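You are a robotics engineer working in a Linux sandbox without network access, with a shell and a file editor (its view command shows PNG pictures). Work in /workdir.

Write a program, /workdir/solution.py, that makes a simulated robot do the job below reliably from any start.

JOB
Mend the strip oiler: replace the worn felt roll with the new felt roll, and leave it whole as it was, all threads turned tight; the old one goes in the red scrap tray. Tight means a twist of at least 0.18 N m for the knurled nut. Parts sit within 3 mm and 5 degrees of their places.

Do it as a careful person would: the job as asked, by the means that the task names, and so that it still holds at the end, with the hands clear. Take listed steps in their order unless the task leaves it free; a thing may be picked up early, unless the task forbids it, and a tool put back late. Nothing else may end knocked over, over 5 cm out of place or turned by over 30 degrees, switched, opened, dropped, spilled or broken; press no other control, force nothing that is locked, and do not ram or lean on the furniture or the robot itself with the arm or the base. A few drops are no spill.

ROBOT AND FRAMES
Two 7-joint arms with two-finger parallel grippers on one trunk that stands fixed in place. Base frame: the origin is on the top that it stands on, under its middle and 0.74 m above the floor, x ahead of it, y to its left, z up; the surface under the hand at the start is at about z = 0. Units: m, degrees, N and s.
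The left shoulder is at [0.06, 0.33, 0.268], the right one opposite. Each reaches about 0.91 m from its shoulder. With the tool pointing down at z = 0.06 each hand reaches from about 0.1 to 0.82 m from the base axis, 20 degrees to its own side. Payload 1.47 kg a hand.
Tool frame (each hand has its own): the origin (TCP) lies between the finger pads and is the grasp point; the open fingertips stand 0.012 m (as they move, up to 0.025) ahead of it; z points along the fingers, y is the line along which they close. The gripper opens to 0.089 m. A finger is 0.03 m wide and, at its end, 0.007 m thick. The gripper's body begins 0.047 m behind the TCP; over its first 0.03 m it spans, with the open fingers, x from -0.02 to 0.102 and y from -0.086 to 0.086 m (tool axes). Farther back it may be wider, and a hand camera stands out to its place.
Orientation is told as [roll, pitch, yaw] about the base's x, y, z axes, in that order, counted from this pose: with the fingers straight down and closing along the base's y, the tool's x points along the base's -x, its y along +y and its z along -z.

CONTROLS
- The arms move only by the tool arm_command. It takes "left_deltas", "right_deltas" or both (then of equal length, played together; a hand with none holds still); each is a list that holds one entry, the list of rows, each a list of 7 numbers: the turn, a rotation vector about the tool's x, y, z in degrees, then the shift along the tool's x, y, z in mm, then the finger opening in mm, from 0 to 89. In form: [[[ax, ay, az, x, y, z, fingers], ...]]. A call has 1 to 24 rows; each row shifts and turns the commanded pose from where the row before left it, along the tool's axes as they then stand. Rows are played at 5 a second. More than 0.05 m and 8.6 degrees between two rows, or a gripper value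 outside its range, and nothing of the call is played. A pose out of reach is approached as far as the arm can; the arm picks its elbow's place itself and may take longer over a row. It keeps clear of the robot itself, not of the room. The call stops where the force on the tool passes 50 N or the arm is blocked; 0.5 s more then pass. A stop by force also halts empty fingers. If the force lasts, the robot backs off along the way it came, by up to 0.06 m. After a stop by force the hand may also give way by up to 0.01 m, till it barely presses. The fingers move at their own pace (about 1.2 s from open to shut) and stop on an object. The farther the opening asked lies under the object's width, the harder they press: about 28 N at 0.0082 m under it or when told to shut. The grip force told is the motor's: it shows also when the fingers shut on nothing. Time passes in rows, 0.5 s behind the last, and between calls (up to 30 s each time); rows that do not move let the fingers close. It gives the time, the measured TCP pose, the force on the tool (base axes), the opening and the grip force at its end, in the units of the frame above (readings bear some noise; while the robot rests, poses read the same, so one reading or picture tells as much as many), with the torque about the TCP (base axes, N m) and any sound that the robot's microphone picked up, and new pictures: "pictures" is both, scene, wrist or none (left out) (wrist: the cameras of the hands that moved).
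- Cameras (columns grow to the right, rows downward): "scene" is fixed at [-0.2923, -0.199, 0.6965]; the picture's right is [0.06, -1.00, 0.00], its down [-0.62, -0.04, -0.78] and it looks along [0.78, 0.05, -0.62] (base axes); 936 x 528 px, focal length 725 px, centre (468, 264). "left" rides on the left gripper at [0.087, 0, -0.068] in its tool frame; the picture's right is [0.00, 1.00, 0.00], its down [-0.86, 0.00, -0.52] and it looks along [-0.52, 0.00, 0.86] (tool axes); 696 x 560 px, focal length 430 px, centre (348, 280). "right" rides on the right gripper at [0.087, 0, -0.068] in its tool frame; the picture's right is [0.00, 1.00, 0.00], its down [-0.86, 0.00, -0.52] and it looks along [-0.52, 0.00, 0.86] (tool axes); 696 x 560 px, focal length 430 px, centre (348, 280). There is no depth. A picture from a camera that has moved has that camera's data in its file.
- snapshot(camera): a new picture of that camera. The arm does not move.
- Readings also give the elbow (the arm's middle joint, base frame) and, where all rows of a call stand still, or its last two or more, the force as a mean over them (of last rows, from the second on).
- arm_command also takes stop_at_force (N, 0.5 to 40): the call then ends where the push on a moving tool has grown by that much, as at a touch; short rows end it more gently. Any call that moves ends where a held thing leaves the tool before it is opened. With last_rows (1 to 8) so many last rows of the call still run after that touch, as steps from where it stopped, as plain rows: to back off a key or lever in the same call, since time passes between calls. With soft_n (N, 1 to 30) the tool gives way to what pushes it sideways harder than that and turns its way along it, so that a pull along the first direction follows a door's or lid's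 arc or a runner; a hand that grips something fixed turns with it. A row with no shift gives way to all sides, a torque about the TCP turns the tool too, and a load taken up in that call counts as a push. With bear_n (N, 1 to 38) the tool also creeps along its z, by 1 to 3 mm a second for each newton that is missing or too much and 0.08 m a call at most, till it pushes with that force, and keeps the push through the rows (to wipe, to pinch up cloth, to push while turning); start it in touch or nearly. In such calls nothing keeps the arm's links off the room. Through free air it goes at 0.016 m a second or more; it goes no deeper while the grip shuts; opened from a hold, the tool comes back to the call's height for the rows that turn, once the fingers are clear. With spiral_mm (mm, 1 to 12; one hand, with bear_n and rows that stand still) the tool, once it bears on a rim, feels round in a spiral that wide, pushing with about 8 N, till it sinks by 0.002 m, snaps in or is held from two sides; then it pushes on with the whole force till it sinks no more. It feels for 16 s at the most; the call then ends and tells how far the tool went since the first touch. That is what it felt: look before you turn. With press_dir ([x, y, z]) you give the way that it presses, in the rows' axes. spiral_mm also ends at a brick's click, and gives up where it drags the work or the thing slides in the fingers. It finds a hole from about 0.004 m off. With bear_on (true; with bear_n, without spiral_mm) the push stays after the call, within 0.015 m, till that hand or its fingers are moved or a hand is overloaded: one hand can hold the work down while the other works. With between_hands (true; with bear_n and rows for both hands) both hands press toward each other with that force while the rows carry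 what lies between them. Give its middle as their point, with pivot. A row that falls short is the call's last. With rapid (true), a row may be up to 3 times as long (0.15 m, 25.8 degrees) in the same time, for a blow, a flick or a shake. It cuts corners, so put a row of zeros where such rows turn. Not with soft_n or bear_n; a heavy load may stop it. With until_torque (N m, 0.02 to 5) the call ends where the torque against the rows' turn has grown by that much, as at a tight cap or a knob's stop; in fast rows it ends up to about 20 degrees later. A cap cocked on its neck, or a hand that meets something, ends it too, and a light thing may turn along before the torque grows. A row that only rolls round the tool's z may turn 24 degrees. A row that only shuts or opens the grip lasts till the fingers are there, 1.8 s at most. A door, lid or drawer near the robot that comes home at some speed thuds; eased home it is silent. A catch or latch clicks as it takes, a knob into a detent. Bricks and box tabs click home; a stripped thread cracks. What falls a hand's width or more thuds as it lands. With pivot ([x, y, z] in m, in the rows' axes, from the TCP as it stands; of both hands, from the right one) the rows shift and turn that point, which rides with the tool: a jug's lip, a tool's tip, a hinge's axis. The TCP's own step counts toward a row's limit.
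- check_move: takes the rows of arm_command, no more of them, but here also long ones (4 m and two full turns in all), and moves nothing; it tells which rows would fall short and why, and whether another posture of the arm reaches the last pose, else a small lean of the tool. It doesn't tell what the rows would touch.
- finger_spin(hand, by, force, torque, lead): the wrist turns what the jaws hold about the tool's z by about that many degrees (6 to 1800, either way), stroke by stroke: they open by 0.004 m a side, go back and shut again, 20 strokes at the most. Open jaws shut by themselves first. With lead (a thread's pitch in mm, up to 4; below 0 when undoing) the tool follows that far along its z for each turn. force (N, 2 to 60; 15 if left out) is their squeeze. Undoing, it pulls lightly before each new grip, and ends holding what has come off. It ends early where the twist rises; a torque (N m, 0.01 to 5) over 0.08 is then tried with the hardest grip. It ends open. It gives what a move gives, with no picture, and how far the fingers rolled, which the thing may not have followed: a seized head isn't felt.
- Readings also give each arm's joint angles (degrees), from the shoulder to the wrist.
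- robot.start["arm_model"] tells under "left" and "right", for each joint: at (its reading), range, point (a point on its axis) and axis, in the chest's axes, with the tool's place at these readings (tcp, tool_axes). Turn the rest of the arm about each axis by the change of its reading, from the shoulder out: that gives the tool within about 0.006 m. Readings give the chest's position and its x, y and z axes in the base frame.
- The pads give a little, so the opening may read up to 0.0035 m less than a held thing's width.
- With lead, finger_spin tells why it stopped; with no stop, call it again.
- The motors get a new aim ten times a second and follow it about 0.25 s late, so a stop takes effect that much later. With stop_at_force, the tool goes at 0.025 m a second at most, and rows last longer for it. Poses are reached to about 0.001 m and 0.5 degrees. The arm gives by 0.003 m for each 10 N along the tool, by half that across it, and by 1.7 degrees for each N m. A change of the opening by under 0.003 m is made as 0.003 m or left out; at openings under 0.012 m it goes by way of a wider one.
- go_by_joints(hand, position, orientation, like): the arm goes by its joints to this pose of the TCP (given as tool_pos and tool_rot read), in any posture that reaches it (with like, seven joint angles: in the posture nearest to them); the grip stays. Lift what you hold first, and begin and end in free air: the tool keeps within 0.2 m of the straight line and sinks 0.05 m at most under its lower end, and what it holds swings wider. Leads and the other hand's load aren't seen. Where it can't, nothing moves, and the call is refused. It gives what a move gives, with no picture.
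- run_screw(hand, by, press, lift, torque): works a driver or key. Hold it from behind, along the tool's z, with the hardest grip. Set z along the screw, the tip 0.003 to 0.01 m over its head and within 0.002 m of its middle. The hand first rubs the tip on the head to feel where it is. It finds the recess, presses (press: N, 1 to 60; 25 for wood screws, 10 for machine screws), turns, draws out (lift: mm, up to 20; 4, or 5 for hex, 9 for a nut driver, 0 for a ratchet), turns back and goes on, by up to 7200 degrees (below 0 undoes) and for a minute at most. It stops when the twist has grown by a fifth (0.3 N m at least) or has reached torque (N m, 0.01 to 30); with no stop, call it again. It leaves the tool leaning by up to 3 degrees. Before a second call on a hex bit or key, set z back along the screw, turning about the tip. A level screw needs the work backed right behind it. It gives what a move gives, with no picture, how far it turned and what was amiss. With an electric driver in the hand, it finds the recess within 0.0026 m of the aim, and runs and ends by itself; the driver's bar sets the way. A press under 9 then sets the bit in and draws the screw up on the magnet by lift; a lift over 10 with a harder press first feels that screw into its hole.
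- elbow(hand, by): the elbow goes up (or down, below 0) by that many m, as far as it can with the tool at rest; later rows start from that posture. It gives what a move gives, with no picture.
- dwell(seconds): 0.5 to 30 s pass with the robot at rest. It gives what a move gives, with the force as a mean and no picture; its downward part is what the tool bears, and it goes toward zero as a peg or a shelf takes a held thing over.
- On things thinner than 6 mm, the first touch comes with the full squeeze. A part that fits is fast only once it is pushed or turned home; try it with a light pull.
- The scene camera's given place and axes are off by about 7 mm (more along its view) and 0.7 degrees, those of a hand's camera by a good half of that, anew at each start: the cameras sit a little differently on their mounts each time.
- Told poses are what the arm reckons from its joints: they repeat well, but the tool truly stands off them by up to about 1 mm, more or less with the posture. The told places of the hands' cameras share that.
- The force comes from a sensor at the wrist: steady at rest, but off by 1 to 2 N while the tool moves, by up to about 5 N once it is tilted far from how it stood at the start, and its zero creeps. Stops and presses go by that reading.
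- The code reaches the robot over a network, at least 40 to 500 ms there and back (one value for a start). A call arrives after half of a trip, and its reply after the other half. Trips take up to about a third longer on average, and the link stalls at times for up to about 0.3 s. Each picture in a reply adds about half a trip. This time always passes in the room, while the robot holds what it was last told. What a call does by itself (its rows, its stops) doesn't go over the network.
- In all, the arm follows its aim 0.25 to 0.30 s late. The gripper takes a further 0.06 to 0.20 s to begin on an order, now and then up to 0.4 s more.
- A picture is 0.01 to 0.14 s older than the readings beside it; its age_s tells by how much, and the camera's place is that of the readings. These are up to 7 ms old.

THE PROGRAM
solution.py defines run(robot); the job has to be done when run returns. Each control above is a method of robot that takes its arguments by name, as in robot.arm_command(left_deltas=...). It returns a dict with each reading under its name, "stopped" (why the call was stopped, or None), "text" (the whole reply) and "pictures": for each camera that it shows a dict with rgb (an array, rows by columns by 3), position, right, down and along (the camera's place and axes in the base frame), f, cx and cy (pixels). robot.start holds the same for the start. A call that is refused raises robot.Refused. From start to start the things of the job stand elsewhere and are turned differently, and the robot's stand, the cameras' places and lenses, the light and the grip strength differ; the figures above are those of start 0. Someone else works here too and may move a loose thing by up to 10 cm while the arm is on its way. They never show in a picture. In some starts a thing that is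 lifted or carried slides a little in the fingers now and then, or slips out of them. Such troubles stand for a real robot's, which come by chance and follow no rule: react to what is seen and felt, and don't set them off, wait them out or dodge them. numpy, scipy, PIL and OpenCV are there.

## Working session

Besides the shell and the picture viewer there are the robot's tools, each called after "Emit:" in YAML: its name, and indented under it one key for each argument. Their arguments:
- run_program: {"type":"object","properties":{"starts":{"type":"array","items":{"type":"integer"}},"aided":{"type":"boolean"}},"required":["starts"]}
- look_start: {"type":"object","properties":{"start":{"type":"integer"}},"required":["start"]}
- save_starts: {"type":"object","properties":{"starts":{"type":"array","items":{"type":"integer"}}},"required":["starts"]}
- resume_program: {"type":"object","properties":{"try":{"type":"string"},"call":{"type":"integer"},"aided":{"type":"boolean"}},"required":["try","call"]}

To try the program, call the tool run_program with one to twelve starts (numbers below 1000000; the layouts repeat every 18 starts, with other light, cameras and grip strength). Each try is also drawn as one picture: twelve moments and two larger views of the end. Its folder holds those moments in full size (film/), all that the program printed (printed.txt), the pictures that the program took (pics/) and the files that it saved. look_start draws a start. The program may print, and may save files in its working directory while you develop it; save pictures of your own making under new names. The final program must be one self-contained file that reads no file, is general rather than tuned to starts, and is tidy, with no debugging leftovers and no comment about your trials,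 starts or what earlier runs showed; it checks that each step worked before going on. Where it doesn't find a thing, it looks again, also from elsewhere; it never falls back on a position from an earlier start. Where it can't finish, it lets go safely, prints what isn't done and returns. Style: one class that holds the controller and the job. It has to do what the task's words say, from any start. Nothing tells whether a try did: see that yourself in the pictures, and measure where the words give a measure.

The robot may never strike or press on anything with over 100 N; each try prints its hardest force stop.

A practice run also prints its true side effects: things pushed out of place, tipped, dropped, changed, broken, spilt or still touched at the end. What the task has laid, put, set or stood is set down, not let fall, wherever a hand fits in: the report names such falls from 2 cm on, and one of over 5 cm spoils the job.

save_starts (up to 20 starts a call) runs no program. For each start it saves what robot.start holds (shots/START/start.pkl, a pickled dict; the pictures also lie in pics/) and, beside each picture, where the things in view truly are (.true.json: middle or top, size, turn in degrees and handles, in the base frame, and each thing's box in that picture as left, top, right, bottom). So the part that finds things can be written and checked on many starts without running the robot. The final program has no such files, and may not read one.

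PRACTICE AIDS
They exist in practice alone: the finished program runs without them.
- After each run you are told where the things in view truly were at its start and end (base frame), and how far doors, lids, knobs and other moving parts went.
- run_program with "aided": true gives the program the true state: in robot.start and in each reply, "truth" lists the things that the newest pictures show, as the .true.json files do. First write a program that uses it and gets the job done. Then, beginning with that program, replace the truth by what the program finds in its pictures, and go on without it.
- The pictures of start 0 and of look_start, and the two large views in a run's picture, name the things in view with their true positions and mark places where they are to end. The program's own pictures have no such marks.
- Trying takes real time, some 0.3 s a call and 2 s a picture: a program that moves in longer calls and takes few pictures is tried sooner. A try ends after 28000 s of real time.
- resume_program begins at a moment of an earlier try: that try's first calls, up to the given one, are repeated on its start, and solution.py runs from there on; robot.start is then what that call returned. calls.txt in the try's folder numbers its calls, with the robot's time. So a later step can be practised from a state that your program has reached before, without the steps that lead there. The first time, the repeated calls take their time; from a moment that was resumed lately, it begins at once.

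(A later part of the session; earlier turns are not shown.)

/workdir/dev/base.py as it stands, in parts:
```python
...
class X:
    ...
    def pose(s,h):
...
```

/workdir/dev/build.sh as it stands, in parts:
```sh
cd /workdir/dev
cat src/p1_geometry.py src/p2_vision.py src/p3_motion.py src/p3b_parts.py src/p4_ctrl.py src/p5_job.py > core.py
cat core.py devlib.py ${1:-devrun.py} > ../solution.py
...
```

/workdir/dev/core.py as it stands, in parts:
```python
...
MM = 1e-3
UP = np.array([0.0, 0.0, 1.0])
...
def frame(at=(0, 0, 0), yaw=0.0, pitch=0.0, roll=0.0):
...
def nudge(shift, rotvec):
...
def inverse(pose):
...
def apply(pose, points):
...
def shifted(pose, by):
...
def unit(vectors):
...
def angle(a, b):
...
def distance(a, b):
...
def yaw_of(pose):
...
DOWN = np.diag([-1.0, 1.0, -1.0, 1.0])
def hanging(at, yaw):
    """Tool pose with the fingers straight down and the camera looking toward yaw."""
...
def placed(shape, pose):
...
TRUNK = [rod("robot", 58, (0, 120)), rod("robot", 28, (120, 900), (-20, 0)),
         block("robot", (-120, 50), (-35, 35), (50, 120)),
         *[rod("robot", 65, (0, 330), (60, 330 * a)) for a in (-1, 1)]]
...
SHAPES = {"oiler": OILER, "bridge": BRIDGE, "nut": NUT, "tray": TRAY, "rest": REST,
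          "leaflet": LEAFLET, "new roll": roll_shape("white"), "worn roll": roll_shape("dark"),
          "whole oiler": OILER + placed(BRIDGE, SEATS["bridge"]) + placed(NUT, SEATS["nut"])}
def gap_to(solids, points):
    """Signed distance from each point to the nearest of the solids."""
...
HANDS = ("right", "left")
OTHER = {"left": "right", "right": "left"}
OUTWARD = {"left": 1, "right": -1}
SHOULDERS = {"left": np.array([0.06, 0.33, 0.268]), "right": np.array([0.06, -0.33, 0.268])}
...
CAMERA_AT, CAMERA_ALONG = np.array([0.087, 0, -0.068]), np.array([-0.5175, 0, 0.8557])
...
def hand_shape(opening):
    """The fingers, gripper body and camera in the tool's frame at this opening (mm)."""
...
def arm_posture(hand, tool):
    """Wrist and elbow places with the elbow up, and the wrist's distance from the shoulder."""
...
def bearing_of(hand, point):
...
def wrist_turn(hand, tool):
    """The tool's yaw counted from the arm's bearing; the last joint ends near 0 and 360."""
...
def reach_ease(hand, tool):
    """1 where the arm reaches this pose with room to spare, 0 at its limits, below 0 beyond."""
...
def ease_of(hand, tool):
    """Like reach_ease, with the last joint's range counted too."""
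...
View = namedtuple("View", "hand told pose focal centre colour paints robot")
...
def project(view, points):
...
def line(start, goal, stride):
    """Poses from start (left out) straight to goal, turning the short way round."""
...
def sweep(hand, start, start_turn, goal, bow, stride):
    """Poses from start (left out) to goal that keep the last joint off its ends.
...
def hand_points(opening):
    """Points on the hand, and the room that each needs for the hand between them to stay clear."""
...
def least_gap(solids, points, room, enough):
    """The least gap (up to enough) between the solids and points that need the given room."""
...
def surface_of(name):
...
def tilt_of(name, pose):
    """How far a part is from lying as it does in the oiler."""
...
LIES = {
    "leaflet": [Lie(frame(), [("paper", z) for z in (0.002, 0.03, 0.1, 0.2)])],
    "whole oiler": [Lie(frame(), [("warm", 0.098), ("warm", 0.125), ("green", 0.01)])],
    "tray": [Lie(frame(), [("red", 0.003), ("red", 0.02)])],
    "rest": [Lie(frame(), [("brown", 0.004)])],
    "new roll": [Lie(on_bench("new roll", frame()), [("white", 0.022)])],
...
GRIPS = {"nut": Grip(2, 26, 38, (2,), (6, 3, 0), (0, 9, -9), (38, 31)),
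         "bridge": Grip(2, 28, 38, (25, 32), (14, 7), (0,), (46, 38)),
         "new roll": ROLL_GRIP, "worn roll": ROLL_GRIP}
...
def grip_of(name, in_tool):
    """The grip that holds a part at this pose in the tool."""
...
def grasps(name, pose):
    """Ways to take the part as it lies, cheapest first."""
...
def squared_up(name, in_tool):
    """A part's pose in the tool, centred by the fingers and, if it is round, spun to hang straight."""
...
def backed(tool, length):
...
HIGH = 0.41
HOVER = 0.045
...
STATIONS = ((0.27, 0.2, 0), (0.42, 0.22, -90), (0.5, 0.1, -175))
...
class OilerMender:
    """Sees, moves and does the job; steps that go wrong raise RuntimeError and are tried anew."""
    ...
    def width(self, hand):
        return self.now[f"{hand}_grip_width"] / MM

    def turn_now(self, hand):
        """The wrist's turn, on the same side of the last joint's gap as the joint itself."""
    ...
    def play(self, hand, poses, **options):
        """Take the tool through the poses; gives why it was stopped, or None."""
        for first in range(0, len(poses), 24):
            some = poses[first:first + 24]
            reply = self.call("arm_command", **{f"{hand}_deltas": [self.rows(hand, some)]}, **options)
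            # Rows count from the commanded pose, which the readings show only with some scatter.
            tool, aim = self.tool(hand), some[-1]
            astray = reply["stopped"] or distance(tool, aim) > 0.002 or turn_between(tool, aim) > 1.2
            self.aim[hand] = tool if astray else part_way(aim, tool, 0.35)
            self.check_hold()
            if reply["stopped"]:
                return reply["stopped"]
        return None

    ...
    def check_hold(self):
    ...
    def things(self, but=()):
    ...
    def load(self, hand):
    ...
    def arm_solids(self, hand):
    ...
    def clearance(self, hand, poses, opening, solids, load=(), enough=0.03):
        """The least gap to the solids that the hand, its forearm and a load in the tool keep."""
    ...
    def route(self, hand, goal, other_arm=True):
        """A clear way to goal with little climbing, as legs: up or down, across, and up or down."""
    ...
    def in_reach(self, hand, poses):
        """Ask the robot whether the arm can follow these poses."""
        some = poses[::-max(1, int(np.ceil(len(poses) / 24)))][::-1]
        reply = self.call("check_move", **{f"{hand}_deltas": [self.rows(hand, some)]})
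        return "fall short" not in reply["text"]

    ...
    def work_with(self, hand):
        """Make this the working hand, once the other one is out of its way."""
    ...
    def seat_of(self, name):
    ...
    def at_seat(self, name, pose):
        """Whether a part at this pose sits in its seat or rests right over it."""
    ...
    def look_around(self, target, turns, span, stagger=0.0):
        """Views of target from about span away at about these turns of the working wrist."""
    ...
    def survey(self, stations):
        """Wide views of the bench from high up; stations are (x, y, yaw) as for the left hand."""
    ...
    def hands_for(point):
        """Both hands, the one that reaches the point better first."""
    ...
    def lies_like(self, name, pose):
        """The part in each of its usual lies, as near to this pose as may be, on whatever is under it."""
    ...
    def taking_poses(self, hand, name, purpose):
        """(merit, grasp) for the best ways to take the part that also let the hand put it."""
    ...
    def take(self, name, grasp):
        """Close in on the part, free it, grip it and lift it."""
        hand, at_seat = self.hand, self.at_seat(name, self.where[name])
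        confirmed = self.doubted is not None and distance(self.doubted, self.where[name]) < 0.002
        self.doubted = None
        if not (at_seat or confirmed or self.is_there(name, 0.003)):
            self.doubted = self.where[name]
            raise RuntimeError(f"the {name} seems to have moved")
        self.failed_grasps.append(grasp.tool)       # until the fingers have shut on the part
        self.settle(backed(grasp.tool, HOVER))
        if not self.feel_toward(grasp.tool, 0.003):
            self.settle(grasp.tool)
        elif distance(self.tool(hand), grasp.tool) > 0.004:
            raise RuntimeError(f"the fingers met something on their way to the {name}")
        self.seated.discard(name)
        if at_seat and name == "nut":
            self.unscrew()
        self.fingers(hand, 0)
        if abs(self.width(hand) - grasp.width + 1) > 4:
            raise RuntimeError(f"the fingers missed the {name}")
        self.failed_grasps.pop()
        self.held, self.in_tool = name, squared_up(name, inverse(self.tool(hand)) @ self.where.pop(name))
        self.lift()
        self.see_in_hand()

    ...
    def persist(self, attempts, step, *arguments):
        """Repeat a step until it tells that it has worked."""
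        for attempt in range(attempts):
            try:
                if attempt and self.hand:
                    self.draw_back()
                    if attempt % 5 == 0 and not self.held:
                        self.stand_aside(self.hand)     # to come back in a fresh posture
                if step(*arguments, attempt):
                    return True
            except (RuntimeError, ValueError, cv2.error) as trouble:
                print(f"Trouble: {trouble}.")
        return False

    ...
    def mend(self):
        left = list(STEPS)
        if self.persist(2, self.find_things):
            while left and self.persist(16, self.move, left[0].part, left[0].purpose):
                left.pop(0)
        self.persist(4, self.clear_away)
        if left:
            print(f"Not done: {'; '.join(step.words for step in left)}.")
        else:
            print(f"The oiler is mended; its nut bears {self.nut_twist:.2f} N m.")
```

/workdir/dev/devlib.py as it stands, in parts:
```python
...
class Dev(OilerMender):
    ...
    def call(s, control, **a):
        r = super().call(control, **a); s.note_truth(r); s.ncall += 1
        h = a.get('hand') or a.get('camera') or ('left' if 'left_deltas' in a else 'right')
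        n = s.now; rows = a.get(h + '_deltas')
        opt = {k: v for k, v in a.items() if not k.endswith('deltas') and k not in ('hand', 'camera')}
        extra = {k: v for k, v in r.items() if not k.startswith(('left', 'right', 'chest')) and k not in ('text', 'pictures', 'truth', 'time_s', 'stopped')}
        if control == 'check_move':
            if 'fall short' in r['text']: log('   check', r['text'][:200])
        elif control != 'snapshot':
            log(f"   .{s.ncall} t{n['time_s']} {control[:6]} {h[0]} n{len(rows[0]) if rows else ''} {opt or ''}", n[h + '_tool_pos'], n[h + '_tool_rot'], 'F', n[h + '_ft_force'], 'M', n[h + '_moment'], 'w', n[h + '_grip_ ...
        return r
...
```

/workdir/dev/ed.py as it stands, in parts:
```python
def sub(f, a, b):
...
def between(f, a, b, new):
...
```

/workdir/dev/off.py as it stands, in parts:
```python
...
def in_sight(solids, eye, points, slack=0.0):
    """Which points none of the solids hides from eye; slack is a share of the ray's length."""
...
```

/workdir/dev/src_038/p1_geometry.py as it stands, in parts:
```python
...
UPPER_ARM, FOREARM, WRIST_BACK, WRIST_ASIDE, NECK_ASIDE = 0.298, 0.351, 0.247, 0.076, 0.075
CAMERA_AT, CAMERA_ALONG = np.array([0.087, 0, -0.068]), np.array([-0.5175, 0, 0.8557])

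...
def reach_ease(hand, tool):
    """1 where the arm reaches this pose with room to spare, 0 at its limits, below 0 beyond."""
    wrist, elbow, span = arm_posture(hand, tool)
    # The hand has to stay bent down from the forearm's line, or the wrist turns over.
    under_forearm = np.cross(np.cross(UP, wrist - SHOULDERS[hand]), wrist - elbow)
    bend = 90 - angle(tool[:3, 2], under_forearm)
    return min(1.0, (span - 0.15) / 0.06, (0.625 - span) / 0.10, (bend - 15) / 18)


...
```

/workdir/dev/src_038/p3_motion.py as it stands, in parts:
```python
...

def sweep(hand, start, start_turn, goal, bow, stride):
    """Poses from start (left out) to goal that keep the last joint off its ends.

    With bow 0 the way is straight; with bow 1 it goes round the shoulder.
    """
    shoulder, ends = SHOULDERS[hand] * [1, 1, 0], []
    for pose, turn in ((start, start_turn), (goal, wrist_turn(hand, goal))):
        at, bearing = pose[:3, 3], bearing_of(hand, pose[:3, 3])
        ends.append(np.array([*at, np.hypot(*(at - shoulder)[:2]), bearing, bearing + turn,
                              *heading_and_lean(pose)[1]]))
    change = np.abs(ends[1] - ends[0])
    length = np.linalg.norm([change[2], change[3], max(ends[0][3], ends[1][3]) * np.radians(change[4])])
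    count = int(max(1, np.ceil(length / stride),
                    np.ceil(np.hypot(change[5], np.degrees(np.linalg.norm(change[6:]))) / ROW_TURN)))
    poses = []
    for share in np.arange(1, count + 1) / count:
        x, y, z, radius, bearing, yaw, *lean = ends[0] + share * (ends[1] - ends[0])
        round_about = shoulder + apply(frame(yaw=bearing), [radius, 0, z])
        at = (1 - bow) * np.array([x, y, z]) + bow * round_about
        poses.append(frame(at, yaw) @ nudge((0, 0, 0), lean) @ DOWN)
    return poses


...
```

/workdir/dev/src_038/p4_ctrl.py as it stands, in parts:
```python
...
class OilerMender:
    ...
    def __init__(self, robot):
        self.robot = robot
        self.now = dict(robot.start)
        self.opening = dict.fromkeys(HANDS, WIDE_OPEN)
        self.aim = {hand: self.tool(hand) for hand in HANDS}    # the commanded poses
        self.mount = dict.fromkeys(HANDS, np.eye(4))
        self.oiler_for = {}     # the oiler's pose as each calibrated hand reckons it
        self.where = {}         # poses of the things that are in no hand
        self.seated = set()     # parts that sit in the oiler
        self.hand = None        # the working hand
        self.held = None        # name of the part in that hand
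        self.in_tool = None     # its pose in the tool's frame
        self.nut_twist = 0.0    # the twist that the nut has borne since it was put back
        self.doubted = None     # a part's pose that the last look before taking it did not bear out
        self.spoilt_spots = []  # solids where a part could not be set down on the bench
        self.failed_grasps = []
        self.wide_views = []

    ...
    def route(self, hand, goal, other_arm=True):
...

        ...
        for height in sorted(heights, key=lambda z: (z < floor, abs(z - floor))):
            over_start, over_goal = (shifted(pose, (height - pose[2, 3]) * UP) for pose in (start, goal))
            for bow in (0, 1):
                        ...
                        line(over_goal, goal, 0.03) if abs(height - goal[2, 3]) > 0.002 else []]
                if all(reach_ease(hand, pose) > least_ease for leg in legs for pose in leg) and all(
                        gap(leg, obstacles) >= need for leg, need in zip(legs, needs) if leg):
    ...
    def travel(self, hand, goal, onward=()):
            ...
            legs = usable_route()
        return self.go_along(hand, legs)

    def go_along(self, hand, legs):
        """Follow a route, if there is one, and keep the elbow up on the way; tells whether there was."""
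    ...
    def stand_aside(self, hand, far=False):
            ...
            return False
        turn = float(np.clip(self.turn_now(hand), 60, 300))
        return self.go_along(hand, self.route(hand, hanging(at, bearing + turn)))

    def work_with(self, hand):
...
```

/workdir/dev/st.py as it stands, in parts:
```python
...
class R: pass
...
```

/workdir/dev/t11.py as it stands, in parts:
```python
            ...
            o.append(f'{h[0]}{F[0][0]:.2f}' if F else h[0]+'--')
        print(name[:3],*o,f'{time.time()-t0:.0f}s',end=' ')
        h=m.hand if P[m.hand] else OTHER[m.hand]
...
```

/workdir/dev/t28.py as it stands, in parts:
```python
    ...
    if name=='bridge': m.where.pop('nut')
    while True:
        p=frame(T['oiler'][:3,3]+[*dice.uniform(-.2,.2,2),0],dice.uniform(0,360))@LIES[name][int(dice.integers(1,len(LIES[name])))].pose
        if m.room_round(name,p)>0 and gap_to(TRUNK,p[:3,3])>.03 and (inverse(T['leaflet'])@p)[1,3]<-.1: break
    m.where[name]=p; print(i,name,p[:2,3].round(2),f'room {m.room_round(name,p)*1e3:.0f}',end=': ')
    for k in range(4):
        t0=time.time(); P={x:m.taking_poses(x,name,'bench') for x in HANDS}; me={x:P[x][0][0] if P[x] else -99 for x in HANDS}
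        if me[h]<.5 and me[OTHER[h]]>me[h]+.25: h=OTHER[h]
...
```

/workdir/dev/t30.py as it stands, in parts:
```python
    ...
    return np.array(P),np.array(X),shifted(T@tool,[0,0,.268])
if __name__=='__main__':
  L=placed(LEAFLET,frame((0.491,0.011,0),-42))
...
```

```bash
cd /workdir/dev; cat st.py; cat > t35.py <<'E'
exec(open('st.py').read())
import json
r=R(); r.start=pickle.load(open(f'/workdir/shots/10/start.pkl','rb'))
m=OilerMender(r); V,T=load(10); m.wide_views=V[:6]
m.where=dict(T); m.where['new roll']=frame((.619,.152,.018),165); m.where['bridge']=frame((.277,-.147,.005),-85); m.where['nut']=frame((.436,.133,.008)); m.where['worn roll']=frame((.234,.02,.022))
m.oiler_for={'right':T['oiler']}; m.hand='right'
j=json.load(open('/workdir/runs/038_start118/pics/176_right.json'))
y=np.array(j['right']); z=-UP; x=np.cross(y,z); Rm=np.column_stack([unit(x),unit(np.cross(z,x)),z]); p=np.array(j['position'])-Rm@CAMERA_AT
tool=np.eye(4); tool[:3,:3]=Rm; tool[:3,3]=p
def setpose(h,t):
    m.now[h+'_tool_pos']=t[:3,3].tolist(); m.now[h+'_tool_rot']=Rotation.from_matrix((t@DOWN)[:3,:3]).as_euler('xyz',degrees=True).tolist()
    q=list(m.now[h+'_joint angles']); q[6]=(wrist_turn(h,t)-180)*OUTWARD[h]; q[0]=-OUTWARD[h]*bearing_of(h,t[:3,3]); m.now[h+'_joint angles']=q; m.now[h+'_elbow']=arm_posture(h,t)[1]
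setpose('right',tool)
at=SHOULDERS['left']*[1,1,0]+apply(frame(yaw=25),[.36,0,HIGH]); setpose('left',hanging(at,25+200))
print(p,wrist_turn('right',tool),reach_ease('right',tool))
hand='right'; bearing=-25; at = SHOULDERS[hand] * [1, 1, 0] + apply(frame(yaw=bearing), [0.36, 0, HIGH]); goal=hanging(at,bearing+np.clip(m.turn_now(hand),60,300))
print(m.route('right',goal) is not None)
obs=m.things()+m.arm_solids('left')
gap=lambda P: m.clearance(hand,P,89,obs)
print('start gap',gap([tool]))
for h in (.13,.16,.19,.23,.28,.31,.34,.38,HIGH):
    a,b=(shifted(q,(h-q[2,3])*UP) for q in (tool,goal))
    for bow in (0,1):
        legs=[line(tool,a,.03),sweep(hand,a,m.turn_now(hand),b,bow,.03),line(b,goal,.03)]
        print(h,bow,[round(min(reach_ease(hand,q) for q in l),2) for l in legs],[round(gap(l),3) for l in legs])
E
python3 t35.py
```

```text
exec(open('core.py').read()); import pickle,time,sys,glob,re
exec(open('off.py').read().split('\n',2)[2])
class R: pass
class U(pickle.Unpickler):
    def find_class(s,m,n): return globals()[n] if n in('Solid','View') else super().find_class(m,n)
def restore(run):
    f=glob.glob(f'/workdir/runs/{run}*')[0]
    r=R(); r.start=pickle.load(open('/workdir/shots/0/start.pkl','rb'))
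    m=OilerMender(r); m.__dict__.update(pickle.load(open(f+'/state.pkl','rb')))
    m.wide_views=[]
    for k in range(1,7):
        d=pickle.load(open(f'{f}/view{k:03d}.pkl','rb')); m.wide_views.append(loadview(f'{f}/view{k:03d}.pkl',m.mount[d['hand']])[0])
    return m,f
[0.59469711 0.04606371 0.175     ] 74.07453963554322 0.27125120011382897
False
start gap 0.03
0.13 0 [0.33, 0.56, 1.0] [0.02, -0.039, 0.03]
0.13 1 [0.33, 0.49, 1.0] [0.02, -0.039, 0.03]
0.16 0 [0.31, 0.49, 1.0] [0.03, -0.017, 0.03]
0.16 1 [0.31, 0.42, 1.0] [0.03, -0.017, 0.03]
0.19 0 [0.23, 0.41, 1.0] [0.03, -0.006, 0.03]
0.19 1 [0.23, 0.34, 1.0] [0.03, -0.006, 0.03]
0.23 0 [0.11, 0.28, 1.0] [0.03, -0.002, 0.03]
0.23 1 [0.11, 0.22, 1.0] [0.03, -0.002, 0.03]
0.28 0 [-0.08, 0.09, 1.0] [0.03, 0.004, 0.03]
0.28 1 [-0.08, 0.03, 1.0] [0.03, 0.004, 0.03]
0.31 0 [-0.21, -0.04, 1.0] [0.03, 0.03, 0.03]
0.31 1 [-0.21, -0.1, 1.0] [0.03, 0.03, 0.03]
0.34 0 [-0.35, -0.18, 1.0] [0.03, 0.03, 0.03]
0.34 1 [-0.35, -0.25, 1.0] [0.03, 0.03, 0.03]
0.38 0 [-0.55, -0.39, 1.0] [0.03, 0.03, 0.03]
0.38 1 [-0.55, -0.45, 1.0] [0.03, 0.03, 0.03]
0.41 0 [-0.71, -0.56, 1.0] [0.03, 0.03, 0.03]
0.41 1 [-0.71, -0.62, 1.0] [0.03, 0.03, 0.03]
```

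```bash
cd /workdir/dev; cat > fake.py <<'E'
# offline stress test of the planning logic: ideal arm, ideal sight, random movers and drops
import os; os.environ['OMP_NUM_THREADS']=os.environ['OPENBLAS_NUM_THREADS']='1'
exec(open('st.py').read().replace('core.py',os.environ.get('CORE','core.py')))
import io, contextlib
cv2.setNumThreads(1)
class Refused(Exception): pass
class Fake(OilerMender):
    def __init__(s, layout, seed, pmove, pdrop):
        r=R(); r.Refused=Refused; r.start=pickle.load(open(f'/workdir/shots/{layout}/start.pkl','rb'))
        super().__init__(r); s.V,T=LAY(layout); s.true={k:v.copy() for k,v in T.items()}
        s.rng=np.random.default_rng(seed); s.pmove=pmove; s.pdrop=pdrop; s.inhand=None; s.ev=[]; s.ncall=0; s.moved=False; s.worst=1; s.drops=0
    def tsolids(s,but): return [x for n,p in s.true.items() if n not in but for x in placed(SHAPES[n],p)]
    def setpose(s,h,t):
        turn=s.turn_now(h); new=wrist_turn(h,t); new+=360*round((turn-new)/360)
        s.now[h+'_tool_pos']=t[:3,3].tolist(); s.now[h+'_tool_rot']=Rotation.from_matrix((t@DOWN)[:3,:3]).as_euler('xyz',degrees=True).tolist()
        q=list(s.now[h+'_joint angles']); q[6]=(new-180)*OUTWARD[h]; q[0]=-OUTWARD[h]*bearing_of(h,t[:3,3]); s.now[h+'_joint angles']=q; s.now[h+'_elbow']=arm_posture(h,t)[1]
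    def scatter(s,name,at,lo,hi,lies,room):
        for k in range(400):
            a=s.rng.uniform(0,2*np.pi); d=s.rng.uniform(lo,hi)*(1+k/200*(room<.01))
            p=frame((at[0]+d*np.cos(a),at[1]+d*np.sin(a),0),s.rng.uniform(0,360))@lies[s.rng.integers(len(lies))].pose
            pts=apply(p,surface_of(name)); so=s.tsolids([name])+TRUNK
            if gap_to(so,pts).min()>room and (room<.01 or gap_to(so,pts+.1*UP).min()>room): return p
    def call(s,control,**a):
        s.ncall+=1; h=a.get('hand') or ('left' if 'left_deltas' in a else 'right')
        if s.ncall>4000: raise SystemError('too long')
        if control=='elbow': return {'stopped':None}
        t=s.tool(h); short=False
        for row in a[h+'_deltas'][0]:
            if control=='arm_command' and (np.linalg.norm(row[3:6])>50 or np.linalg.norm(row[:3])>8.6): s.ev.append('REFUSED'); raise RuntimeError('refused')
            t=t@nudge(np.array(row[3:6])*MM,np.radians(row[:3]))
            if reach_ease(h,t)<-.2: short=True
            if control=='arm_command':
                if short: break
                s.setpose(h,t)
                if s.inhand and s.inhand[0]==h:
                    n=s.inhand[1]; s.true[n]=t@s.inhand[2]
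                    if t[2,3]>.06 and np.linalg.norm(row[3:6])>8 and s.drops<5 and s.rng.random()<s.pdrop*{'nut':1,'bridge':.4}.get(n,.15):
                        s.true[n]=s.scatter(n,t[:3,3],0,.05 if n=='bridge' else .12,LIES[n],.001); s.inhand=None; s.drops+=1; s.now[h+'_grip_width']=0
                        s.ev.append(f'drop {n} {s.true[n][:2,3].round(3)} {tilt_of(n,s.true[n]):.0f}')
        if control=='check_move': return {'text':'fall short' if short else ''}
        if row[6]>0:
            s.now[h+'_grip_width']=row[6]*MM
            if s.inhand and s.inhand[0]==h:
                n=s.inhand[1]; s.inhand=None; p=s.true[n]
                if not s.at_seat(n,p): s.true[n]=min(s.lies_like(n,p),key=lambda q: abs(tilt_of(n,q)-tilt_of(n,p)))
        elif not s.inhand:
            n=s.target; ok=distance(s.true[n],s.where.get(n,frame()))<.006 and s.now[h+'_grip_width']>0
            if ok: s.inhand=(h,n,inverse(t)@s.true[n])
            s.now[h+'_grip_width']=(grip_of(n,s.inhand[2]).width-1)*MM if ok else 0
        return {'stopped':None}
    def go_along(s,hand,legs):
        r=super().go_along(hand,legs)
        for l in legs or ():
            g=s.clearance(hand,l,s.width(hand),s.tsolids([s.held,s.target if not s.held else None]),s.load(hand))
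            if g<0: s.ev.append(f'HIT {g:.3f}')
        return r
    target=None
    def approach(s,name,purpose):
        s.target=name; g=super().approach(name,purpose)
        if g and name not in s.seated and not s.moved and s.rng.random()<s.pmove:
            p=s.scatter(name,s.true[name][:3,3],.04,.1,LIES[name][:1],.015)
            if p is not None: s.true[name]=p; s.moved=True; s.ev.append(f'moved {name} {p[:2,3].round(3)}')
        return g
    def look(s,hand):
        s.check_hold(); c=np.eye(4); c[:3,:3]=np.column_stack([[0,1,0],np.cross(CAMERA_ALONG,[0,1,0]),CAMERA_ALONG]); c[:3,3]=CAMERA_AT; p=s.tool(hand)@c
        return View(hand,p,p,430,np.array([348,280]),None,None,placed(s.load(hand)+hand_shape(s.width(hand))[6:],s.tool(hand))+s.arm_solids(OTHER[hand])+TRUNK)
    def seen(s,name,v):
        pts=apply(s.true[name],surface_of(name)[::17]); u=project(v,pts)
        return (np.all((u>8)&(u<[688,552]),1)&in_sight(s.tsolids([name])+v.robot,v.pose[:3,3],pts,.01)).mean()>.5
    def recognise(s,name,views,area):
        p=s.true[name]
        return p if all(lo<x<hi for x,(lo,hi) in zip(p[:2,3],area)) and any(s.seen(name,v) for v in views) else None
    def keep_up_with(s,*a): pass
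    def see_in_hand(s): pass
    def is_there(s,name,within): return distance(s.true[name],s.where[name])<within and abs(tilt_of(name,s.true[name])-tilt_of(name,s.where[name]))<5
    def calibrate(s):
        v=[]
        for turns in ((50,135,225,310),(90,180,270)):
            v+=s.look_around(apply(s.where['oiler'],[0,0,.08]),turns,.22,stagger=.035)
            if len(v)>1: s.oiler_for[s.hand]=s.true['oiler']; return
        raise RuntimeError(f'{s.hand} cannot calibrate {len(v)}')
    def find_things(s,attempt):
        s.survey(STATIONS); s.wide_views=s.V; s.where=dict(s.true); s.seated={'nut','bridge','worn roll'}
        s.work_with(s.hands_for(apply(s.true['oiler'],[0,0,.08]))[0]); return True
    def unscrew(s): s.nut_twist=0
    def screw_on(s): s.nut_twist=.3; s.true['nut']=s.seat_of('nut')
    def lower(s,place,purpose): s.play(s.hand,line(s.tool(s.hand),place@inverse(s.in_tool),.006)); return True
@lru_cache(2)
def LAY(i):
    V,T=load(i); return V[:6],T
if __name__=='__main__':
    pm,pd=float(sys.argv[1]),float(sys.argv[2])
    for seed in eval(sys.argv[3]):
        m=Fake(seed%18,seed,pm,pd); o=io.StringIO(); t0=time.time()
        try:
            with contextlib.redirect_stdout(o): m.mend()
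        except Exception as e:
            import traceback; o.write('CRASH '+traceback.format_exc()[-600:].replace('\n',' ~ ')+'\n')
        L=o.getvalue().replace('Trouble: ','').splitlines(); ok='mended' in L[-1] and all(m.tool(h)[2,3]>.3 for h in HANDS)
        from collections import Counter
        odd={k:v for k,v in Counter(L).items() if not any(w in k for w in ('mended','slipped','have moved','Not done'))}
        print(seed,seed%18,'ok' if ok else 'FAIL',m.ncall,f'{time.time()-t0:.0f}s',m.ev,odd or '',flush=True)
E
cp core.py core_038.py; time python3 fake.py 0.6 0 "range(2)"
```

```text
0 0 ok 203 13s ['moved nut [ 0.293 -0.288]'] 
1 1 ok 203 23s ['moved new roll [0.58  0.151]'] 
real	0m36.775s
user	0m36.598s
sys	0m0.160s
```

```bash
cd /workdir/dev; (CORE=core_038.py python3 fake.py 0.5 0 "range(2,38)" > f1.txt 2>&1 &) ; (CORE=core_038.py python3 fake.py 0.2 0.03 "range(100,124)" > f2.txt 2>&1 &); sleep 570; cat f1.txt f2.txt | cut -c1-330
```

```text
2 2 ok 199 13s ['moved nut [0.523 0.217]'] 
3 3 ok 197 27s ['moved bridge [ 0.245 -0.116]'] 
4 4 ok 212 15s ['moved nut [ 0.387 -0.32 ]'] 
5 5 ok 208 13s ['moved bridge [ 0.603 -0.428]'] 
6 6 ok 298 146s ['moved new roll [ 0.153 -0.238]'] 
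7 7 ok 210 16s ['moved new roll [0.293 0.031]'] 
8 8 ok 175 12s [] 
9 9 ok 176 16s [] 
10 10 ok 199 12s ['moved nut [0.359 0.153]'] 
11 11 ok 203 13s ['moved bridge [ 0.496 -0.452]'] 
12 12 ok 190 15s [] 
13 13 ok 182 14s [] 
14 14 ok 223 89s ['moved bridge [ 0.267 -0.383]'] 
15 15 ok 191 25s ['moved new roll [0.686 0.053]'] 
16 16 ok 211 15s ['moved bridge [ 0.375 -0.451]'] 
17 17 ok 206 22s ['moved new roll [ 0.402 -0.075]'] 
18 0 ok 202 15s ['moved bridge [ 0.308 -0.475]'] 
19 1 ok 202 27s ['moved new roll [0.57  0.128]'] 
20 2 ok 198 14s ['moved new roll [0.48  0.171]'] 
21 3 ok 197 26s ['moved new roll [ 0.596 -0.187]'] 
22 4 ok 213 15s ['moved new roll [ 0.222 -0.002]'] 
100 10 ok 172 11s [] 
101 11 ok 204 13s ['moved bridge [ 0.57  -0.451]'] 
102 12 ok 401 98s ['drop bridge [ 0.256 -0.218] 99', 'moved bridge [0.342 0.275]'] {'the left hand finds no way to put the nut down.': 1}
103 13 ok 276 29s ['drop bridge [ 0.543 -0.367] 99', 'moved new roll [0.184 0.155]'] {'the right hand finds no way to put the new roll down.': 1}
104 14 ok 198 83s [] 
105 15 ok 170 22s [] 
106 16 ok 194 13s ['drop bridge [ 0.301 -0.459] 0'] 
107 17 ok 177 16s [] 
108 0 ok 203 14s ['moved bridge [ 0.295 -0.481]'] 
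109 1 ok 237 32s ['moved bridge [0.457 0.292]', 'drop nut [0.388 0.194] 0'] 
110 2 ok 274 38s ['drop nut [0.481 0.141] 90', 'moved nut [0.444 0.138]'] 
111 3 ok 234 38s ['moved nut [ 0.274 -0.1  ]', 'drop nut [ 0.393 -0.081] 0'] 
112 4 ok 356 84s ['drop nut [ 0.473 -0.263] 180', 'drop bridge [ 0.396 -0.211] 99'] 
113 5 ok 239 15s ['moved bridge [ 0.626 -0.287]', 'drop bridge [ 0.562 -0.285] 0'] 
114 6 ok 313 30s ['drop bridge [ 0.28  -0.187] 0', 'drop bridge [ 0.499 -0.262] 0', 'moved bridge [ 0.589 -0.259]', 'drop bridge [ 0.552 -0.218] 0'] 
115 7 ok 215 23s ['drop bridge [ 0.355 -0.2  ] 0'] 
```

```bash
cd /workdir/dev; python3 - <<'E'
from ed import *
sub('p3_motion.py','''def sweep(hand, start''','''def climb(hand, start, height, stride):
    """Poses from start up or down to a height, drawn in toward the shoulder where the reach ends."""
    rise, poses = height - start[2, 3], [start]
    for step in np.linspace(0, rise, int(np.ceil((abs(rise) - 0.002) / stride)) + 1)[1:]:
        x, y, z = arm_posture(hand, shifted(start, step * UP))[0] - SHOULDERS[hand]
        excess = max(0.0, 1 - np.sqrt(max((FULL_SPAN - 0.005) ** 2 - z ** 2, 0)) / np.hypot(x, y))
        poses.append(shifted(start, (-excess * x, -excess * y, step)))
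    return poses


def sweep(hand, start''')
sub('p1_geometry.py','''CAMERA_AT, CAMERA_ALONG =''','''FULL_SPAN = 0.625       # the farthest that the wrist is taken from the shoulder
CAMERA_AT, CAMERA_ALONG =''')
sub('p1_geometry.py','(0.625 - span)','(FULL_SPAN - span)')
between('p4_ctrl.py','''            over_start, over_goal = (shifted''','''                if all(reach_ease''','''            rising, sinking = climb(hand, start, height, 0.03), climb(hand, goal, height, 0.03)[::-1]
            for bow in (0, 1):
                legs = [rising[1:], sweep(hand, rising[-1], self.turn_now(hand), sinking[0], bow, 0.03),
                        sinking[1:]]
''')
sub('p4_ctrl.py','''        return self.go_along(hand, legs)

    def go_along''','''        if legs:
            self.trail[hand].append(self.tool(hand))
        return self.go_along(hand, legs)

    def go_along''')
sub('p4_ctrl.py','''        turn = float(np.clip(self.turn_now(hand), 60, 300))
        return self.go_along(hand, self.route(hand, hanging(at, bearing + turn)))
''','''        while True:
            legs = self.route(hand, hanging(at, bearing + float(np.clip(self.turn_now(hand), 60, 300))))
            if legs or far or not self.trail[hand]:
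                return self.go_along(hand, legs)
            self.go_along(hand, self.route(hand, self.trail[hand].pop()))   # back the way it came
''')
sub('p4_ctrl.py','''        self.mount = dict''','''        self.trail = {hand: [] for hand in HANDS}               # the poses that each has set out from
        self.mount = dict''')
E
sh build.sh; python3 t35.py | head -3; tail -n +22 f1.txt | cut -c1-330; tail -n +17 f2.txt | cut -c1-330
```

```text
[0.59469711 0.04606371 0.175     ] 74.07453963554322 0.27125120011382897
True
start gap 0.03
23 5 ok 209 14s ['moved new roll [0.204 0.067]'] 
```

```bash
cd /workdir/dev; ps aux | grep fake | head; sleep 240; tail -n +22 f1.txt | cut -c1-330; tail -n +17 f2.txt | cut -c1-330
```

```text
agent     8782  0.0  0.0   4320  2664 ?        S    09:22   0:00 grep fake
23 5 ok 209 14s ['moved new roll [0.204 0.067]'] 
24 6 ok 212 16s ['moved bridge [ 0.569 -0.288]'] 
25 7 ok 210 16s ['moved new roll [0.285 0.01 ]'] 
26 8 ok 201 14s ['moved bridge [ 0.351 -0.348]'] 
27 9 ok 203 18s ['moved bridge [0.329 0.342]'] 
28 10 ok 199 14s ['moved bridge [ 0.234 -0.226]'] 
29 11 ok 203 14s ['moved bridge [ 0.451 -0.405]'] 
30 12 ok 218 17s ['moved bridge [ 0.597 -0.375]'] 
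31 13 ok 212 16s ['moved new roll [0.222 0.187]'] 
32 14 ok 198 92s [] 
33 15 ok 199 25s ['moved nut [0.478 0.248]'] 
116 8 ok 383 61s ['drop bridge [ 0.32  -0.323] 99', 'drop bridge [ 0.297 -0.2  ] 99', 'drop bridge [ 0.262 -0.084] 0', 'drop new roll [ 0.349 -0.012] 0', 'moved new roll [ 0.284 -0.022]'] 
117 9 ok 252 28s ['drop bridge [0.278 0.135] 99', 'moved bridge [0.255 0.203]'] 
118 10 ok 172 13s [] 
119 11 ok 225 15s ['moved new roll [ 0.229 -0.196]', 'drop bridge [ 0.446 -0.271] 0'] 
120 12 ok 292 26s ['moved new roll [0.251 0.093]', 'drop bridge [ 0.491 -0.336] 99'] 
121 13 ok 368 50s ['moved new roll [0.178 0.189]', 'drop bridge [ 0.525 -0.328] 99', 'drop nut [ 0.459 -0.123] 0'] {'the right hand finds no way to put the new roll down.': 1}
```

```bash
cd /workdir/dev; pkill -f fake.py; sed -i "s/s.moved=False/s.moved=set()/; s/and not s.moved and/and name not in s.moved and/; s/s.moved=True/s.moved.add(name)/; s/{'nut':1,'bridge':.4}.get(n,.15)/{'nut':2,'bridge':.25}.get(n,.15)/" fake.py; python3 fake.py 1 0 "range(200,308)" > f1.txt 2>&1 & python3 fake.py 0 0.04 "range(400,454)" > f2.txt 2>&1; wait; cat f1.txt f2.txt | grep -E "FAIL|HIT|REFUSED|\{" | cut -c1-400; wc -l f1.txt f2.txt
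```

```text
Still running in the background as job /tmp/bash_jobs.1000/7bf7ecabb7b1 (pid 8802).
```

```bash
cd /workdir/dev; sleep 570; cat f1.txt f2.txt | grep -E "FAIL|HIT|REFUSED|\{" | cut -c1-400; wc -l f1.txt f2.txt
```

```text
229 13 ok 293 28s ['moved new roll [0.168 0.177]', 'moved bridge [ 0.569 -0.404]', 'moved nut [ 0.477 -0.214]'] {'the right hand finds no way to put the new roll down.': 1}
246 12 ok 297 36s ['moved new roll [0.161 0.188]', 'moved bridge [ 0.563 -0.531]', 'moved nut [ 0.414 -0.21 ]'] {'the right hand finds no way to put the new roll down.': 1}
264 12 ok 297 26s ['moved new roll [0.124 0.132]', 'moved bridge [ 0.567 -0.534]', 'moved nut [ 0.421 -0.314]'] {'the right hand finds no way to put the new roll down.': 1}
265 13 ok 289 30s ['moved new roll [0.194 0.191]', 'moved bridge [ 0.651 -0.347]', 'moved nut [ 0.492 -0.205]'] {'the right hand finds no way to put the new roll down.': 1}
417 3 FAIL 384 236s ['drop nut [ 0.328 -0.067] 0', 'drop nut [ 0.297 -0.123] 90', 'drop nut [ 0.334 -0.019] 90'] {'neither hand can get at the nut.': 13}
  66 f1.txt
  20 f2.txt
  86 total
```

```bash
cd /workdir/dev; cat > fk1.py <<'E'
__name__='x'; exec(open('fake.py').read())
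def wrap(name):
    f=getattr(Fake,name)
    def g(s,*a,**k):
        d=s.__dict__.get('depth',0); s.depth=d+1
        print('  '*d+name,*[x if isinstance(x,(str,int,float)) else (x[:3,3].round(3),round(wrist_turn(a[0],x)),round(angle(x[:3,2],-UP))) if getattr(x,'shape',0)==(4,4) and a[0] in HANDS else '' for x in a],k or '')
        try: r=f(s,*a,**k)
        finally: s.depth=d
        if name in('travel','stand_aside'): print('  '*d+'->',r)
        if name=='taking_poses': print('  '*d+'->',[(round(m,2),round(g.cost,2)) for m,g in r[:3]],len(r))
        return r
    setattr(Fake,name,g)
for n in sys.argv[4].split(','): wrap(n)
seed=int(sys.argv[3]); m=Fake(seed%18,seed,float(sys.argv[1]),float(sys.argv[2])); m.mend(); print(m.ev)
E
python3 fk1.py 1 0 229 move,travel,stand_aside,work_with,taking_poses,put,take | awk '/move new roll/{p=1} /move bridge seat/{p=0} p' | head -150
```

```text
move new roll seat 0 
  travel right (array([0.167, 0.121, 0.174]), 284, 0) 
  -> True
  travel right (array([0.23 , 0.167, 0.174]), 180, 0) 
  -> True
  travel right (array([0.26 , 0.107, 0.174]), 96, 0) 
  -> True
  taking_poses right new roll seat 
  -> [(1.3, 0.0), (1.22, 0.08), (1.22, 0.08)] 5
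  travel right (array([0.215, 0.122, 0.077]), 178, 0)  
  -> True
  take new roll  
Trouble: the new roll seems to have moved.
move new roll seat 1 
  travel right (array([0.26 , 0.107, 0.174]), 96, 0) 
  -> True
  travel right (array([0.23 , 0.167, 0.174]), 180, 0) 
  -> True
  travel right (array([0.167, 0.121, 0.174]), 284, 0) 
  -> True
  travel right (array([0.215, 0.171, 0.174]), 100, 0) 
  -> True
  travel right (array([0.197, 0.139, 0.174]), 54, 0) 
  -> True
  taking_poses right new roll seat 
  -> [(1.22, 0.08), (1.17, 0.12), (1.11, 0.19)] 8
  travel right (array([0.176, 0.175, 0.077]), 184, 8)  
  -> False
  travel right (array([0.167, 0.167, 0.076]), 183, 10)  
  -> False
  travel right (array([0.175, 0.168, 0.077]), 184, 8)  
  -> True
  take new roll  
  put seat 
    travel right (array([ 0.321, -0.081,  0.128]), 273, 0)  
    -> False
    travel right (array([ 0.309, -0.071,  0.128]), 91, 0)  
    -> False
Trouble: the right hand finds no way to put the new roll down.
move new roll seat 2 
  put bench 
    travel right (array([ 0.149, -0.051,  0.077]), 65, 0)  
    -> True
move new roll seat 3 
  travel right (array([ 0.2  , -0.072,  0.174]), 99, 0) 
  -> True
  travel right (array([ 0.171, -0.011,  0.174]), 180, 0) 
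  -> True
  travel right (array([ 0.111, -0.073,  0.174]), 302, 0) 
  -> False
  travel right (array([ 0.131, -0.015,  0.174]), 224, 0) 
  -> True
  taking_poses right new roll seat 
  -> [(1.3, 0.0), (1.22, 0.08), (1.22, 0.08)] 6
  travel right (array([ 0.155, -0.056,  0.077]), 64, 0)  
  -> True
  take new roll  
  put seat 
    travel right (array([ 0.315, -0.076,  0.128]), 272, 0)  
    -> True
```

```bash
cd /workdir/dev; sleep 560; cat f1.txt f2.txt | grep -E "FAIL|HIT|REFUSED|\{" | grep -v "ok.*new roll down.': 1}" | cut -c1-400; wc -l f1.txt f2.txt
```

```text
417 3 FAIL 384 236s ['drop nut [ 0.328 -0.067] 0', 'drop nut [ 0.297 -0.123] 90', 'drop nut [ 0.334 -0.019] 90'] {'neither hand can get at the nut.': 13}
436 4 FAIL 141 25s ['drop bridge [ 0.386 -0.158] 99'] {'CRASH 1640, in persist ~   File "<string>", line 1628, in move ~   File "<string>", line 1522, in put ~   File "<string>", line 1490, in carry ~   File "<string>", line 1035, in travel ~   File "/workdir/dev/fake.py", line 52, in go_along ~     r=super().go_along(hand,legs) ~   File "<string>", line 1042, in go_along ~   File "<string>", line
  108 f1.txt
   38 f2.txt
  146 total
```

```bash
cd /workdir/dev; grep ^436 f2.txt | cut -c300-; python3 - <<'E'
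exec(open('st.py').read())
V,T=load(3)
for k,v in T.items(): print(k,v[:3,3].round(3),round(yaw_of(v)), round(float(gap_to(placed(SHAPES[k],v),np.array([.334,-.019,.012]))),3))
E
```

```text
  r=super().go_along(hand,legs) ~   File "<string>", line 1042, in go_along ~   File "<string>", line 932, in follow ~   File "<string>", line 904, in play ~   File "/workdir/dev/fake.py", line 39, in call ~     s.ev.append(f\'drop {n} {s.true[n][:2,3].round(3)} {tilt_of(n,s.true[n]):.0f}\') ~                             ~~~~~~~~~^^^^^^ ~ TypeError: \'NoneType\' object is not subscriptable ~ ': 1}
tray [0.41  0.032 0.   ] -145 0.017
rest [ 0.728 -0.078  0.   ] 176 0.342
leaflet [ 0.603 -0.333  0.   ] 176 0.214
new roll [ 0.499 -0.205  0.018] -16 0.212
worn roll [ 0.508 -0.084  0.069] 176 0.154
nut [ 0.458 -0.08   0.108] 176 0.156
bridge [ 0.508 -0.084  0.095] 176 0.144
oiler [ 0.508 -0.084  0.   ] 176 0.088
```

```bash
cd /workdir/dev; cat > t36.py <<'E'
# share of random landings with no grasp
__name__='x'; exec(open('fake.py').read())
name=sys.argv[1]
def landing(m,rng):
    so=m.tsolids([name])+TRUNK
    while True:
        a=rng.uniform(0,2*np.pi); d=rng.uniform(0,.2); k=rng.integers(len(LIES[name])); at=m.true['oiler'][:3,3]
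        xy=np.array([at[0]+d*np.cos(a),at[1]+d*np.sin(a),0])
        col=xy+np.arange(13)[:,None]*MM*UP; g=col[np.flatnonzero(gap_to(so,col)<1e-4).max(initial=0)]
        p=frame(g,rng.uniform(0,360))@LIES[name][k].pose
        pts=surface_of(name); free=lambda p: gap_to(so,apply(p,pts)+.0012*UP).min()>.0005
        if not free(p): continue
        rolls=name.endswith('roll') or (name=='nut' and k==2)
        if rolls or rng.random()<.4:
            way=unit(np.cross(UP,p[:3,GRIPS[name].axis])) if rolls else apply(frame(yaw=rng.uniform(0,360)),[1,0,0])
            for i in range(int(rng.uniform(0,150 if rolls and g[2]<.01 else 30))):
                q=shifted(p,way*MM)
                if not free(q): break
                p=q
        return p
for seed in eval(sys.argv[2]):
    L=(seed//10)%18; m=Fake(L,seed,0,0); rng=np.random.default_rng(seed); m.wide_views=m.V
    if name!='nut': m.true.pop('nut')
    if 'roll' in name: m.true.pop('bridge'); m.true.pop('worn roll')
    p=landing(m,rng); m.where=dict(m.true); m.where[name]=p; t0=time.time()
    for h in m.hands_for(p[:3,3]):
        F=m.taking_poses(h,name,'bench')
        if F: break
    gaps={k:round(float(gap_to(placed(SHAPES[k],v),apply(p,surface_of(name))).min())*1e3) for k,v in m.true.items() if k!=name}
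    q=inverse(m.true['oiler'])@p
    print(seed,L,'ok' if F else 'NONE',F[0][1].width if F else '',round(tilt_of(name,p)),(q[:3,3]*1e3).round(),q[:3,GRIPS[name].axis].round(1),{k:v for k,v in gaps.items() if v<25},f'{time.time()-t0:.0f}s',flush=True)
E
sed -i "s/s.true\[n\]=s.scatter(n,t\[:3,3\],0,.05 if n=='bridge' else .12,LIES\[n\],.001);/s.true[n]=s.scatter(n,t[:3,3],0,.07 if n=='bridge' else .12,LIES[n],.001);/" fake.py
timeout 570 python3 t36.py nut "range(0,180)" > g1.txt; grep NONE g1.txt; wc -l g1.txt;  cat f2.txt | grep -E "FAIL|HIT|REFUSED|\{" | grep -v "ok.*new roll down.': 1}" | cut -c1-300; wc -l f2.txt
```

```text
3 0 NONE  0 [-1. 41. 20.] [0. 0. 1.] {'oiler': 0} 25s
10 1 NONE  90 [-28.  31.  25.] [-0.4  0.9  0. ] {'new roll': 11, 'worn roll': 24, 'oiler': 0} 12s
13 1 NONE  0 [-39. 183.  11.] [0. 0. 1.] {'leaflet': 0} 19s
14 1 NONE  90 [141. 107.  13.] [ 0.9 -0.5  0. ] {'leaflet': 0} 12s
17 1 NONE  180 [-0. 29. 20.] [-0. -0. -1.] {'new roll': 14, 'oiler': 0} 25s
22 2 NONE  90 [ 24. -31.  25.] [ 0.7 -0.7  0. ] {'new roll': 6, 'worn roll': 23, 'oiler': 0} 11s
28 2 NONE  90 [-81. 161.  16.] [0. 1. 0.] {'leaflet': 0} 10s
39 3 NONE  90 [117. -11.  13.] [-0.9 -0.4  0. ] {'tray': 1, 'oiler': 14} 13s
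42 4 NONE  90 [ 48. 173.  16.] [-0.6 -0.8  0. ] {'leaflet': 0} 12s
43 4 NONE  0 [-18. -49.  20.] [0. 0. 1.] {'oiler': 0} 21s
50 g1.txt
417 3 FAIL 384 236s ['drop nut [ 0.328 -0.067] 0', 'drop nut [ 0.297 -0.123] 90', 'drop nut [ 0.334 -0.019] 90'] {'neither hand can get at the nut.': 13}
436 4 FAIL 141 25s ['drop bridge [ 0.386 -0.158] 99'] {'CRASH 1640, in persist ~   File "<string>", line 1628, in move ~   File "<string>", line 1522, in put ~   File "<string>", line 1490, in carry ~   File "<string>", line 1035, in travel ~   File "/workdir/dev/fake.py", line 52, in go_along ~    
46 f2.txt
```

```bash
cd /workdir/dev; cat > t37.py <<'E'
src=open('t36.py').read().split('for seed in')[0]; exec(src)
from collections import Counter
for seed in eval(sys.argv[2]):
    L=(seed//10)%18; m=Fake(L,seed,0,0); rng=np.random.default_rng(seed); m.wide_views=m.V
    if name!='nut': m.true.pop('nut')
    if 'roll' in name: m.true.pop('bridge'); m.true.pop('worn roll')
    p=landing(m,rng); m.where=dict(m.true); m.where[name]=p
    print(seed,L,{k:((inverse(m.true['oiler'])@v)[:2,3]*1e3).round().tolist() for k,v in m.where.items()}, {h:apply(inverse(m.true['oiler']),SHOULDERS[h]).round(2) for h in HANDS})
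    so=m.things(but=[name])
    G=[]
    for g in grasps(name,p):
        pts,room=hand_points(g.opening); P=apply(g.tool,pts)
        gp=min(3*P[:,2].min()-.004,least_gap(so,P,room,.01))
        if gp>0: G.append((gp,g))
    print(' hand fits',len(G), max([a for a,_ in G],default=0))
    for h in HANDS:
        C=Counter()
        for gp,g in G:
            t=g.tool; it=squared_up(name,inverse(t)@p)
            lengths = np.linspace(0, HOVER, 4)[1:]; back = [backed(t,l) for l in lengths]; up = [shifted(t,l*UP) for l in lengths]
            core=[s._replace(half=np.maximum(s.half-2*MM,.5*MM)) for s in SHAPES[name]]
            k='ease' if min(ease_of(h,q) for q in (t,back[-1],up[-1]))<=0 else 'arm' if m.clearance(h,[t],g.opening,so)<=0 else 'back' if m.clearance(h,back,g.opening,so)<=0 else 'up' if m.clearance(h,up,g.opening,so)<=0 else 'load' if m.clearance(h,up,g.opening,so,placed(core,it))<=0 else 'shut' if m.clearance(h,[t],g.width,so)<=0 else 'self' if gap_to(placed(SHAPES[name], it), hand_points(g.opening)[0]).min() < MM else 'put?'
            C[k]+=1
        print(' ',h,C)
E
python3 t37.py nut "[3,10,17,22,39,43,14]"
```

```text
3 0 {'tray': [285.0, 39.0], 'rest': [-220.0, -19.0], 'leaflet': [1.0, 239.0], 'new roll': [-120.0, 82.0], 'worn roll': [0.0, 0.0], 'nut': [-1.0, 41.0], 'bridge': [0.0, 0.0], 'oiler': [0.0, 0.0]} {'right': array([ 0.01, -0.33,  0.27]), 'left': array([-0.45,  0.14,  0.27])}
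 hand fits 0 0
  right Counter()
  left Counter()
10 1 {'tray': [190.0, -103.0], 'rest': [-220.0, -20.0], 'leaflet': [33.0, 217.0], 'new roll': [-36.0, 70.0], 'worn roll': [0.0, 0.0], 'nut': [-28.0, 31.0], 'bridge': [0.0, 0.0], 'oiler': [0.0, 0.0]} {'right': array([0.56, 0.2 , 0.27]), 'left': array([ 0.21, -0.36,  0.27])}
 hand fits 0 0
  right Counter()
  left Counter()
17 1 {'tray': [190.0, -103.0], 'rest': [-220.0, -20.0], 'leaflet': [33.0, 217.0], 'new roll': [-36.0, 70.0], 'worn roll': [0.0, 0.0], 'nut': [-0.0, 29.0], 'bridge': [0.0, 0.0], 'oiler': [0.0, 0.0]} {'right': array([0.56, 0.2 , 0.27]), 'left': array([ 0.21, -0.36,  0.27])}
 hand fits 0 0
  right Counter()
  left Counter()
22 2 {'tray': [227.0, -5.0], 'rest': [-220.0, -21.0], 'leaflet': [-58.0, 211.0], 'new roll': [9.0, -84.0], 'worn roll': [0.0, 0.0], 'nut': [24.0, -31.0], 'bridge': [0.0, 0.0], 'oiler': [0.0, 0.0]} {'right': array([0.53, 0.28, 0.27]), 'left': array([ 0.39, -0.37,  0.27])}
 hand fits 0 0
  right Counter()
  left Counter()
39 3 {'tray': [106.0, -109.0], 'rest': [-219.0, -21.0], 'leaflet': [-112.0, 242.0], 'new roll': [1.0, 121.0], 'worn roll': [0.0, 0.0], 'nut': [117.0, -11.0], 'bridge': [0.0, 0.0], 'oiler': [0.0, 0.0]} {'right': array([0.43, 0.28, 0.27]), 'left': array([ 0.48, -0.38,  0.27])}
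 hand fits 0 0
  right Counter()
  left Counter()
43 4 {'tray': [169.0, -117.0], 'rest': [-220.0, -20.0], 'leaflet': [-0.0, 238.0], 'new roll': [-126.0, 89.0], 'worn roll': [0.0, 0.0], 'nut': [-18.0, -49.0], 'bridge': [0.0, 0.0], 'oiler': [0.0, 0.0]} {'right': array([-0.01, -0.27,  0.27]), 'left': array([-0.53,  0.14,  0.27])}
 hand fits 313 0.00911000560974778
  right Counter({'ease': 313})
  left Counter({'arm': 275, 'ease': 34, 'back': 4})
14 1 {'tray': [190.0, -103.0], 'rest': [-220.0, -20.0], 'leaflet': [33.0, 217.0], 'new roll': [-36.0, 70.0], 'worn roll': [0.0, 0.0], 'nut': [141.0, 107.0], 'bridge': [0.0, 0.0], 'oiler': [0.0, 0.0]} {'right': array([0.56, 0.2 , 0.27]), 'left': array([ 0.21, -0.36,  0.27])}
 hand fits 0 0
  right Counter()
  left Counter()
```

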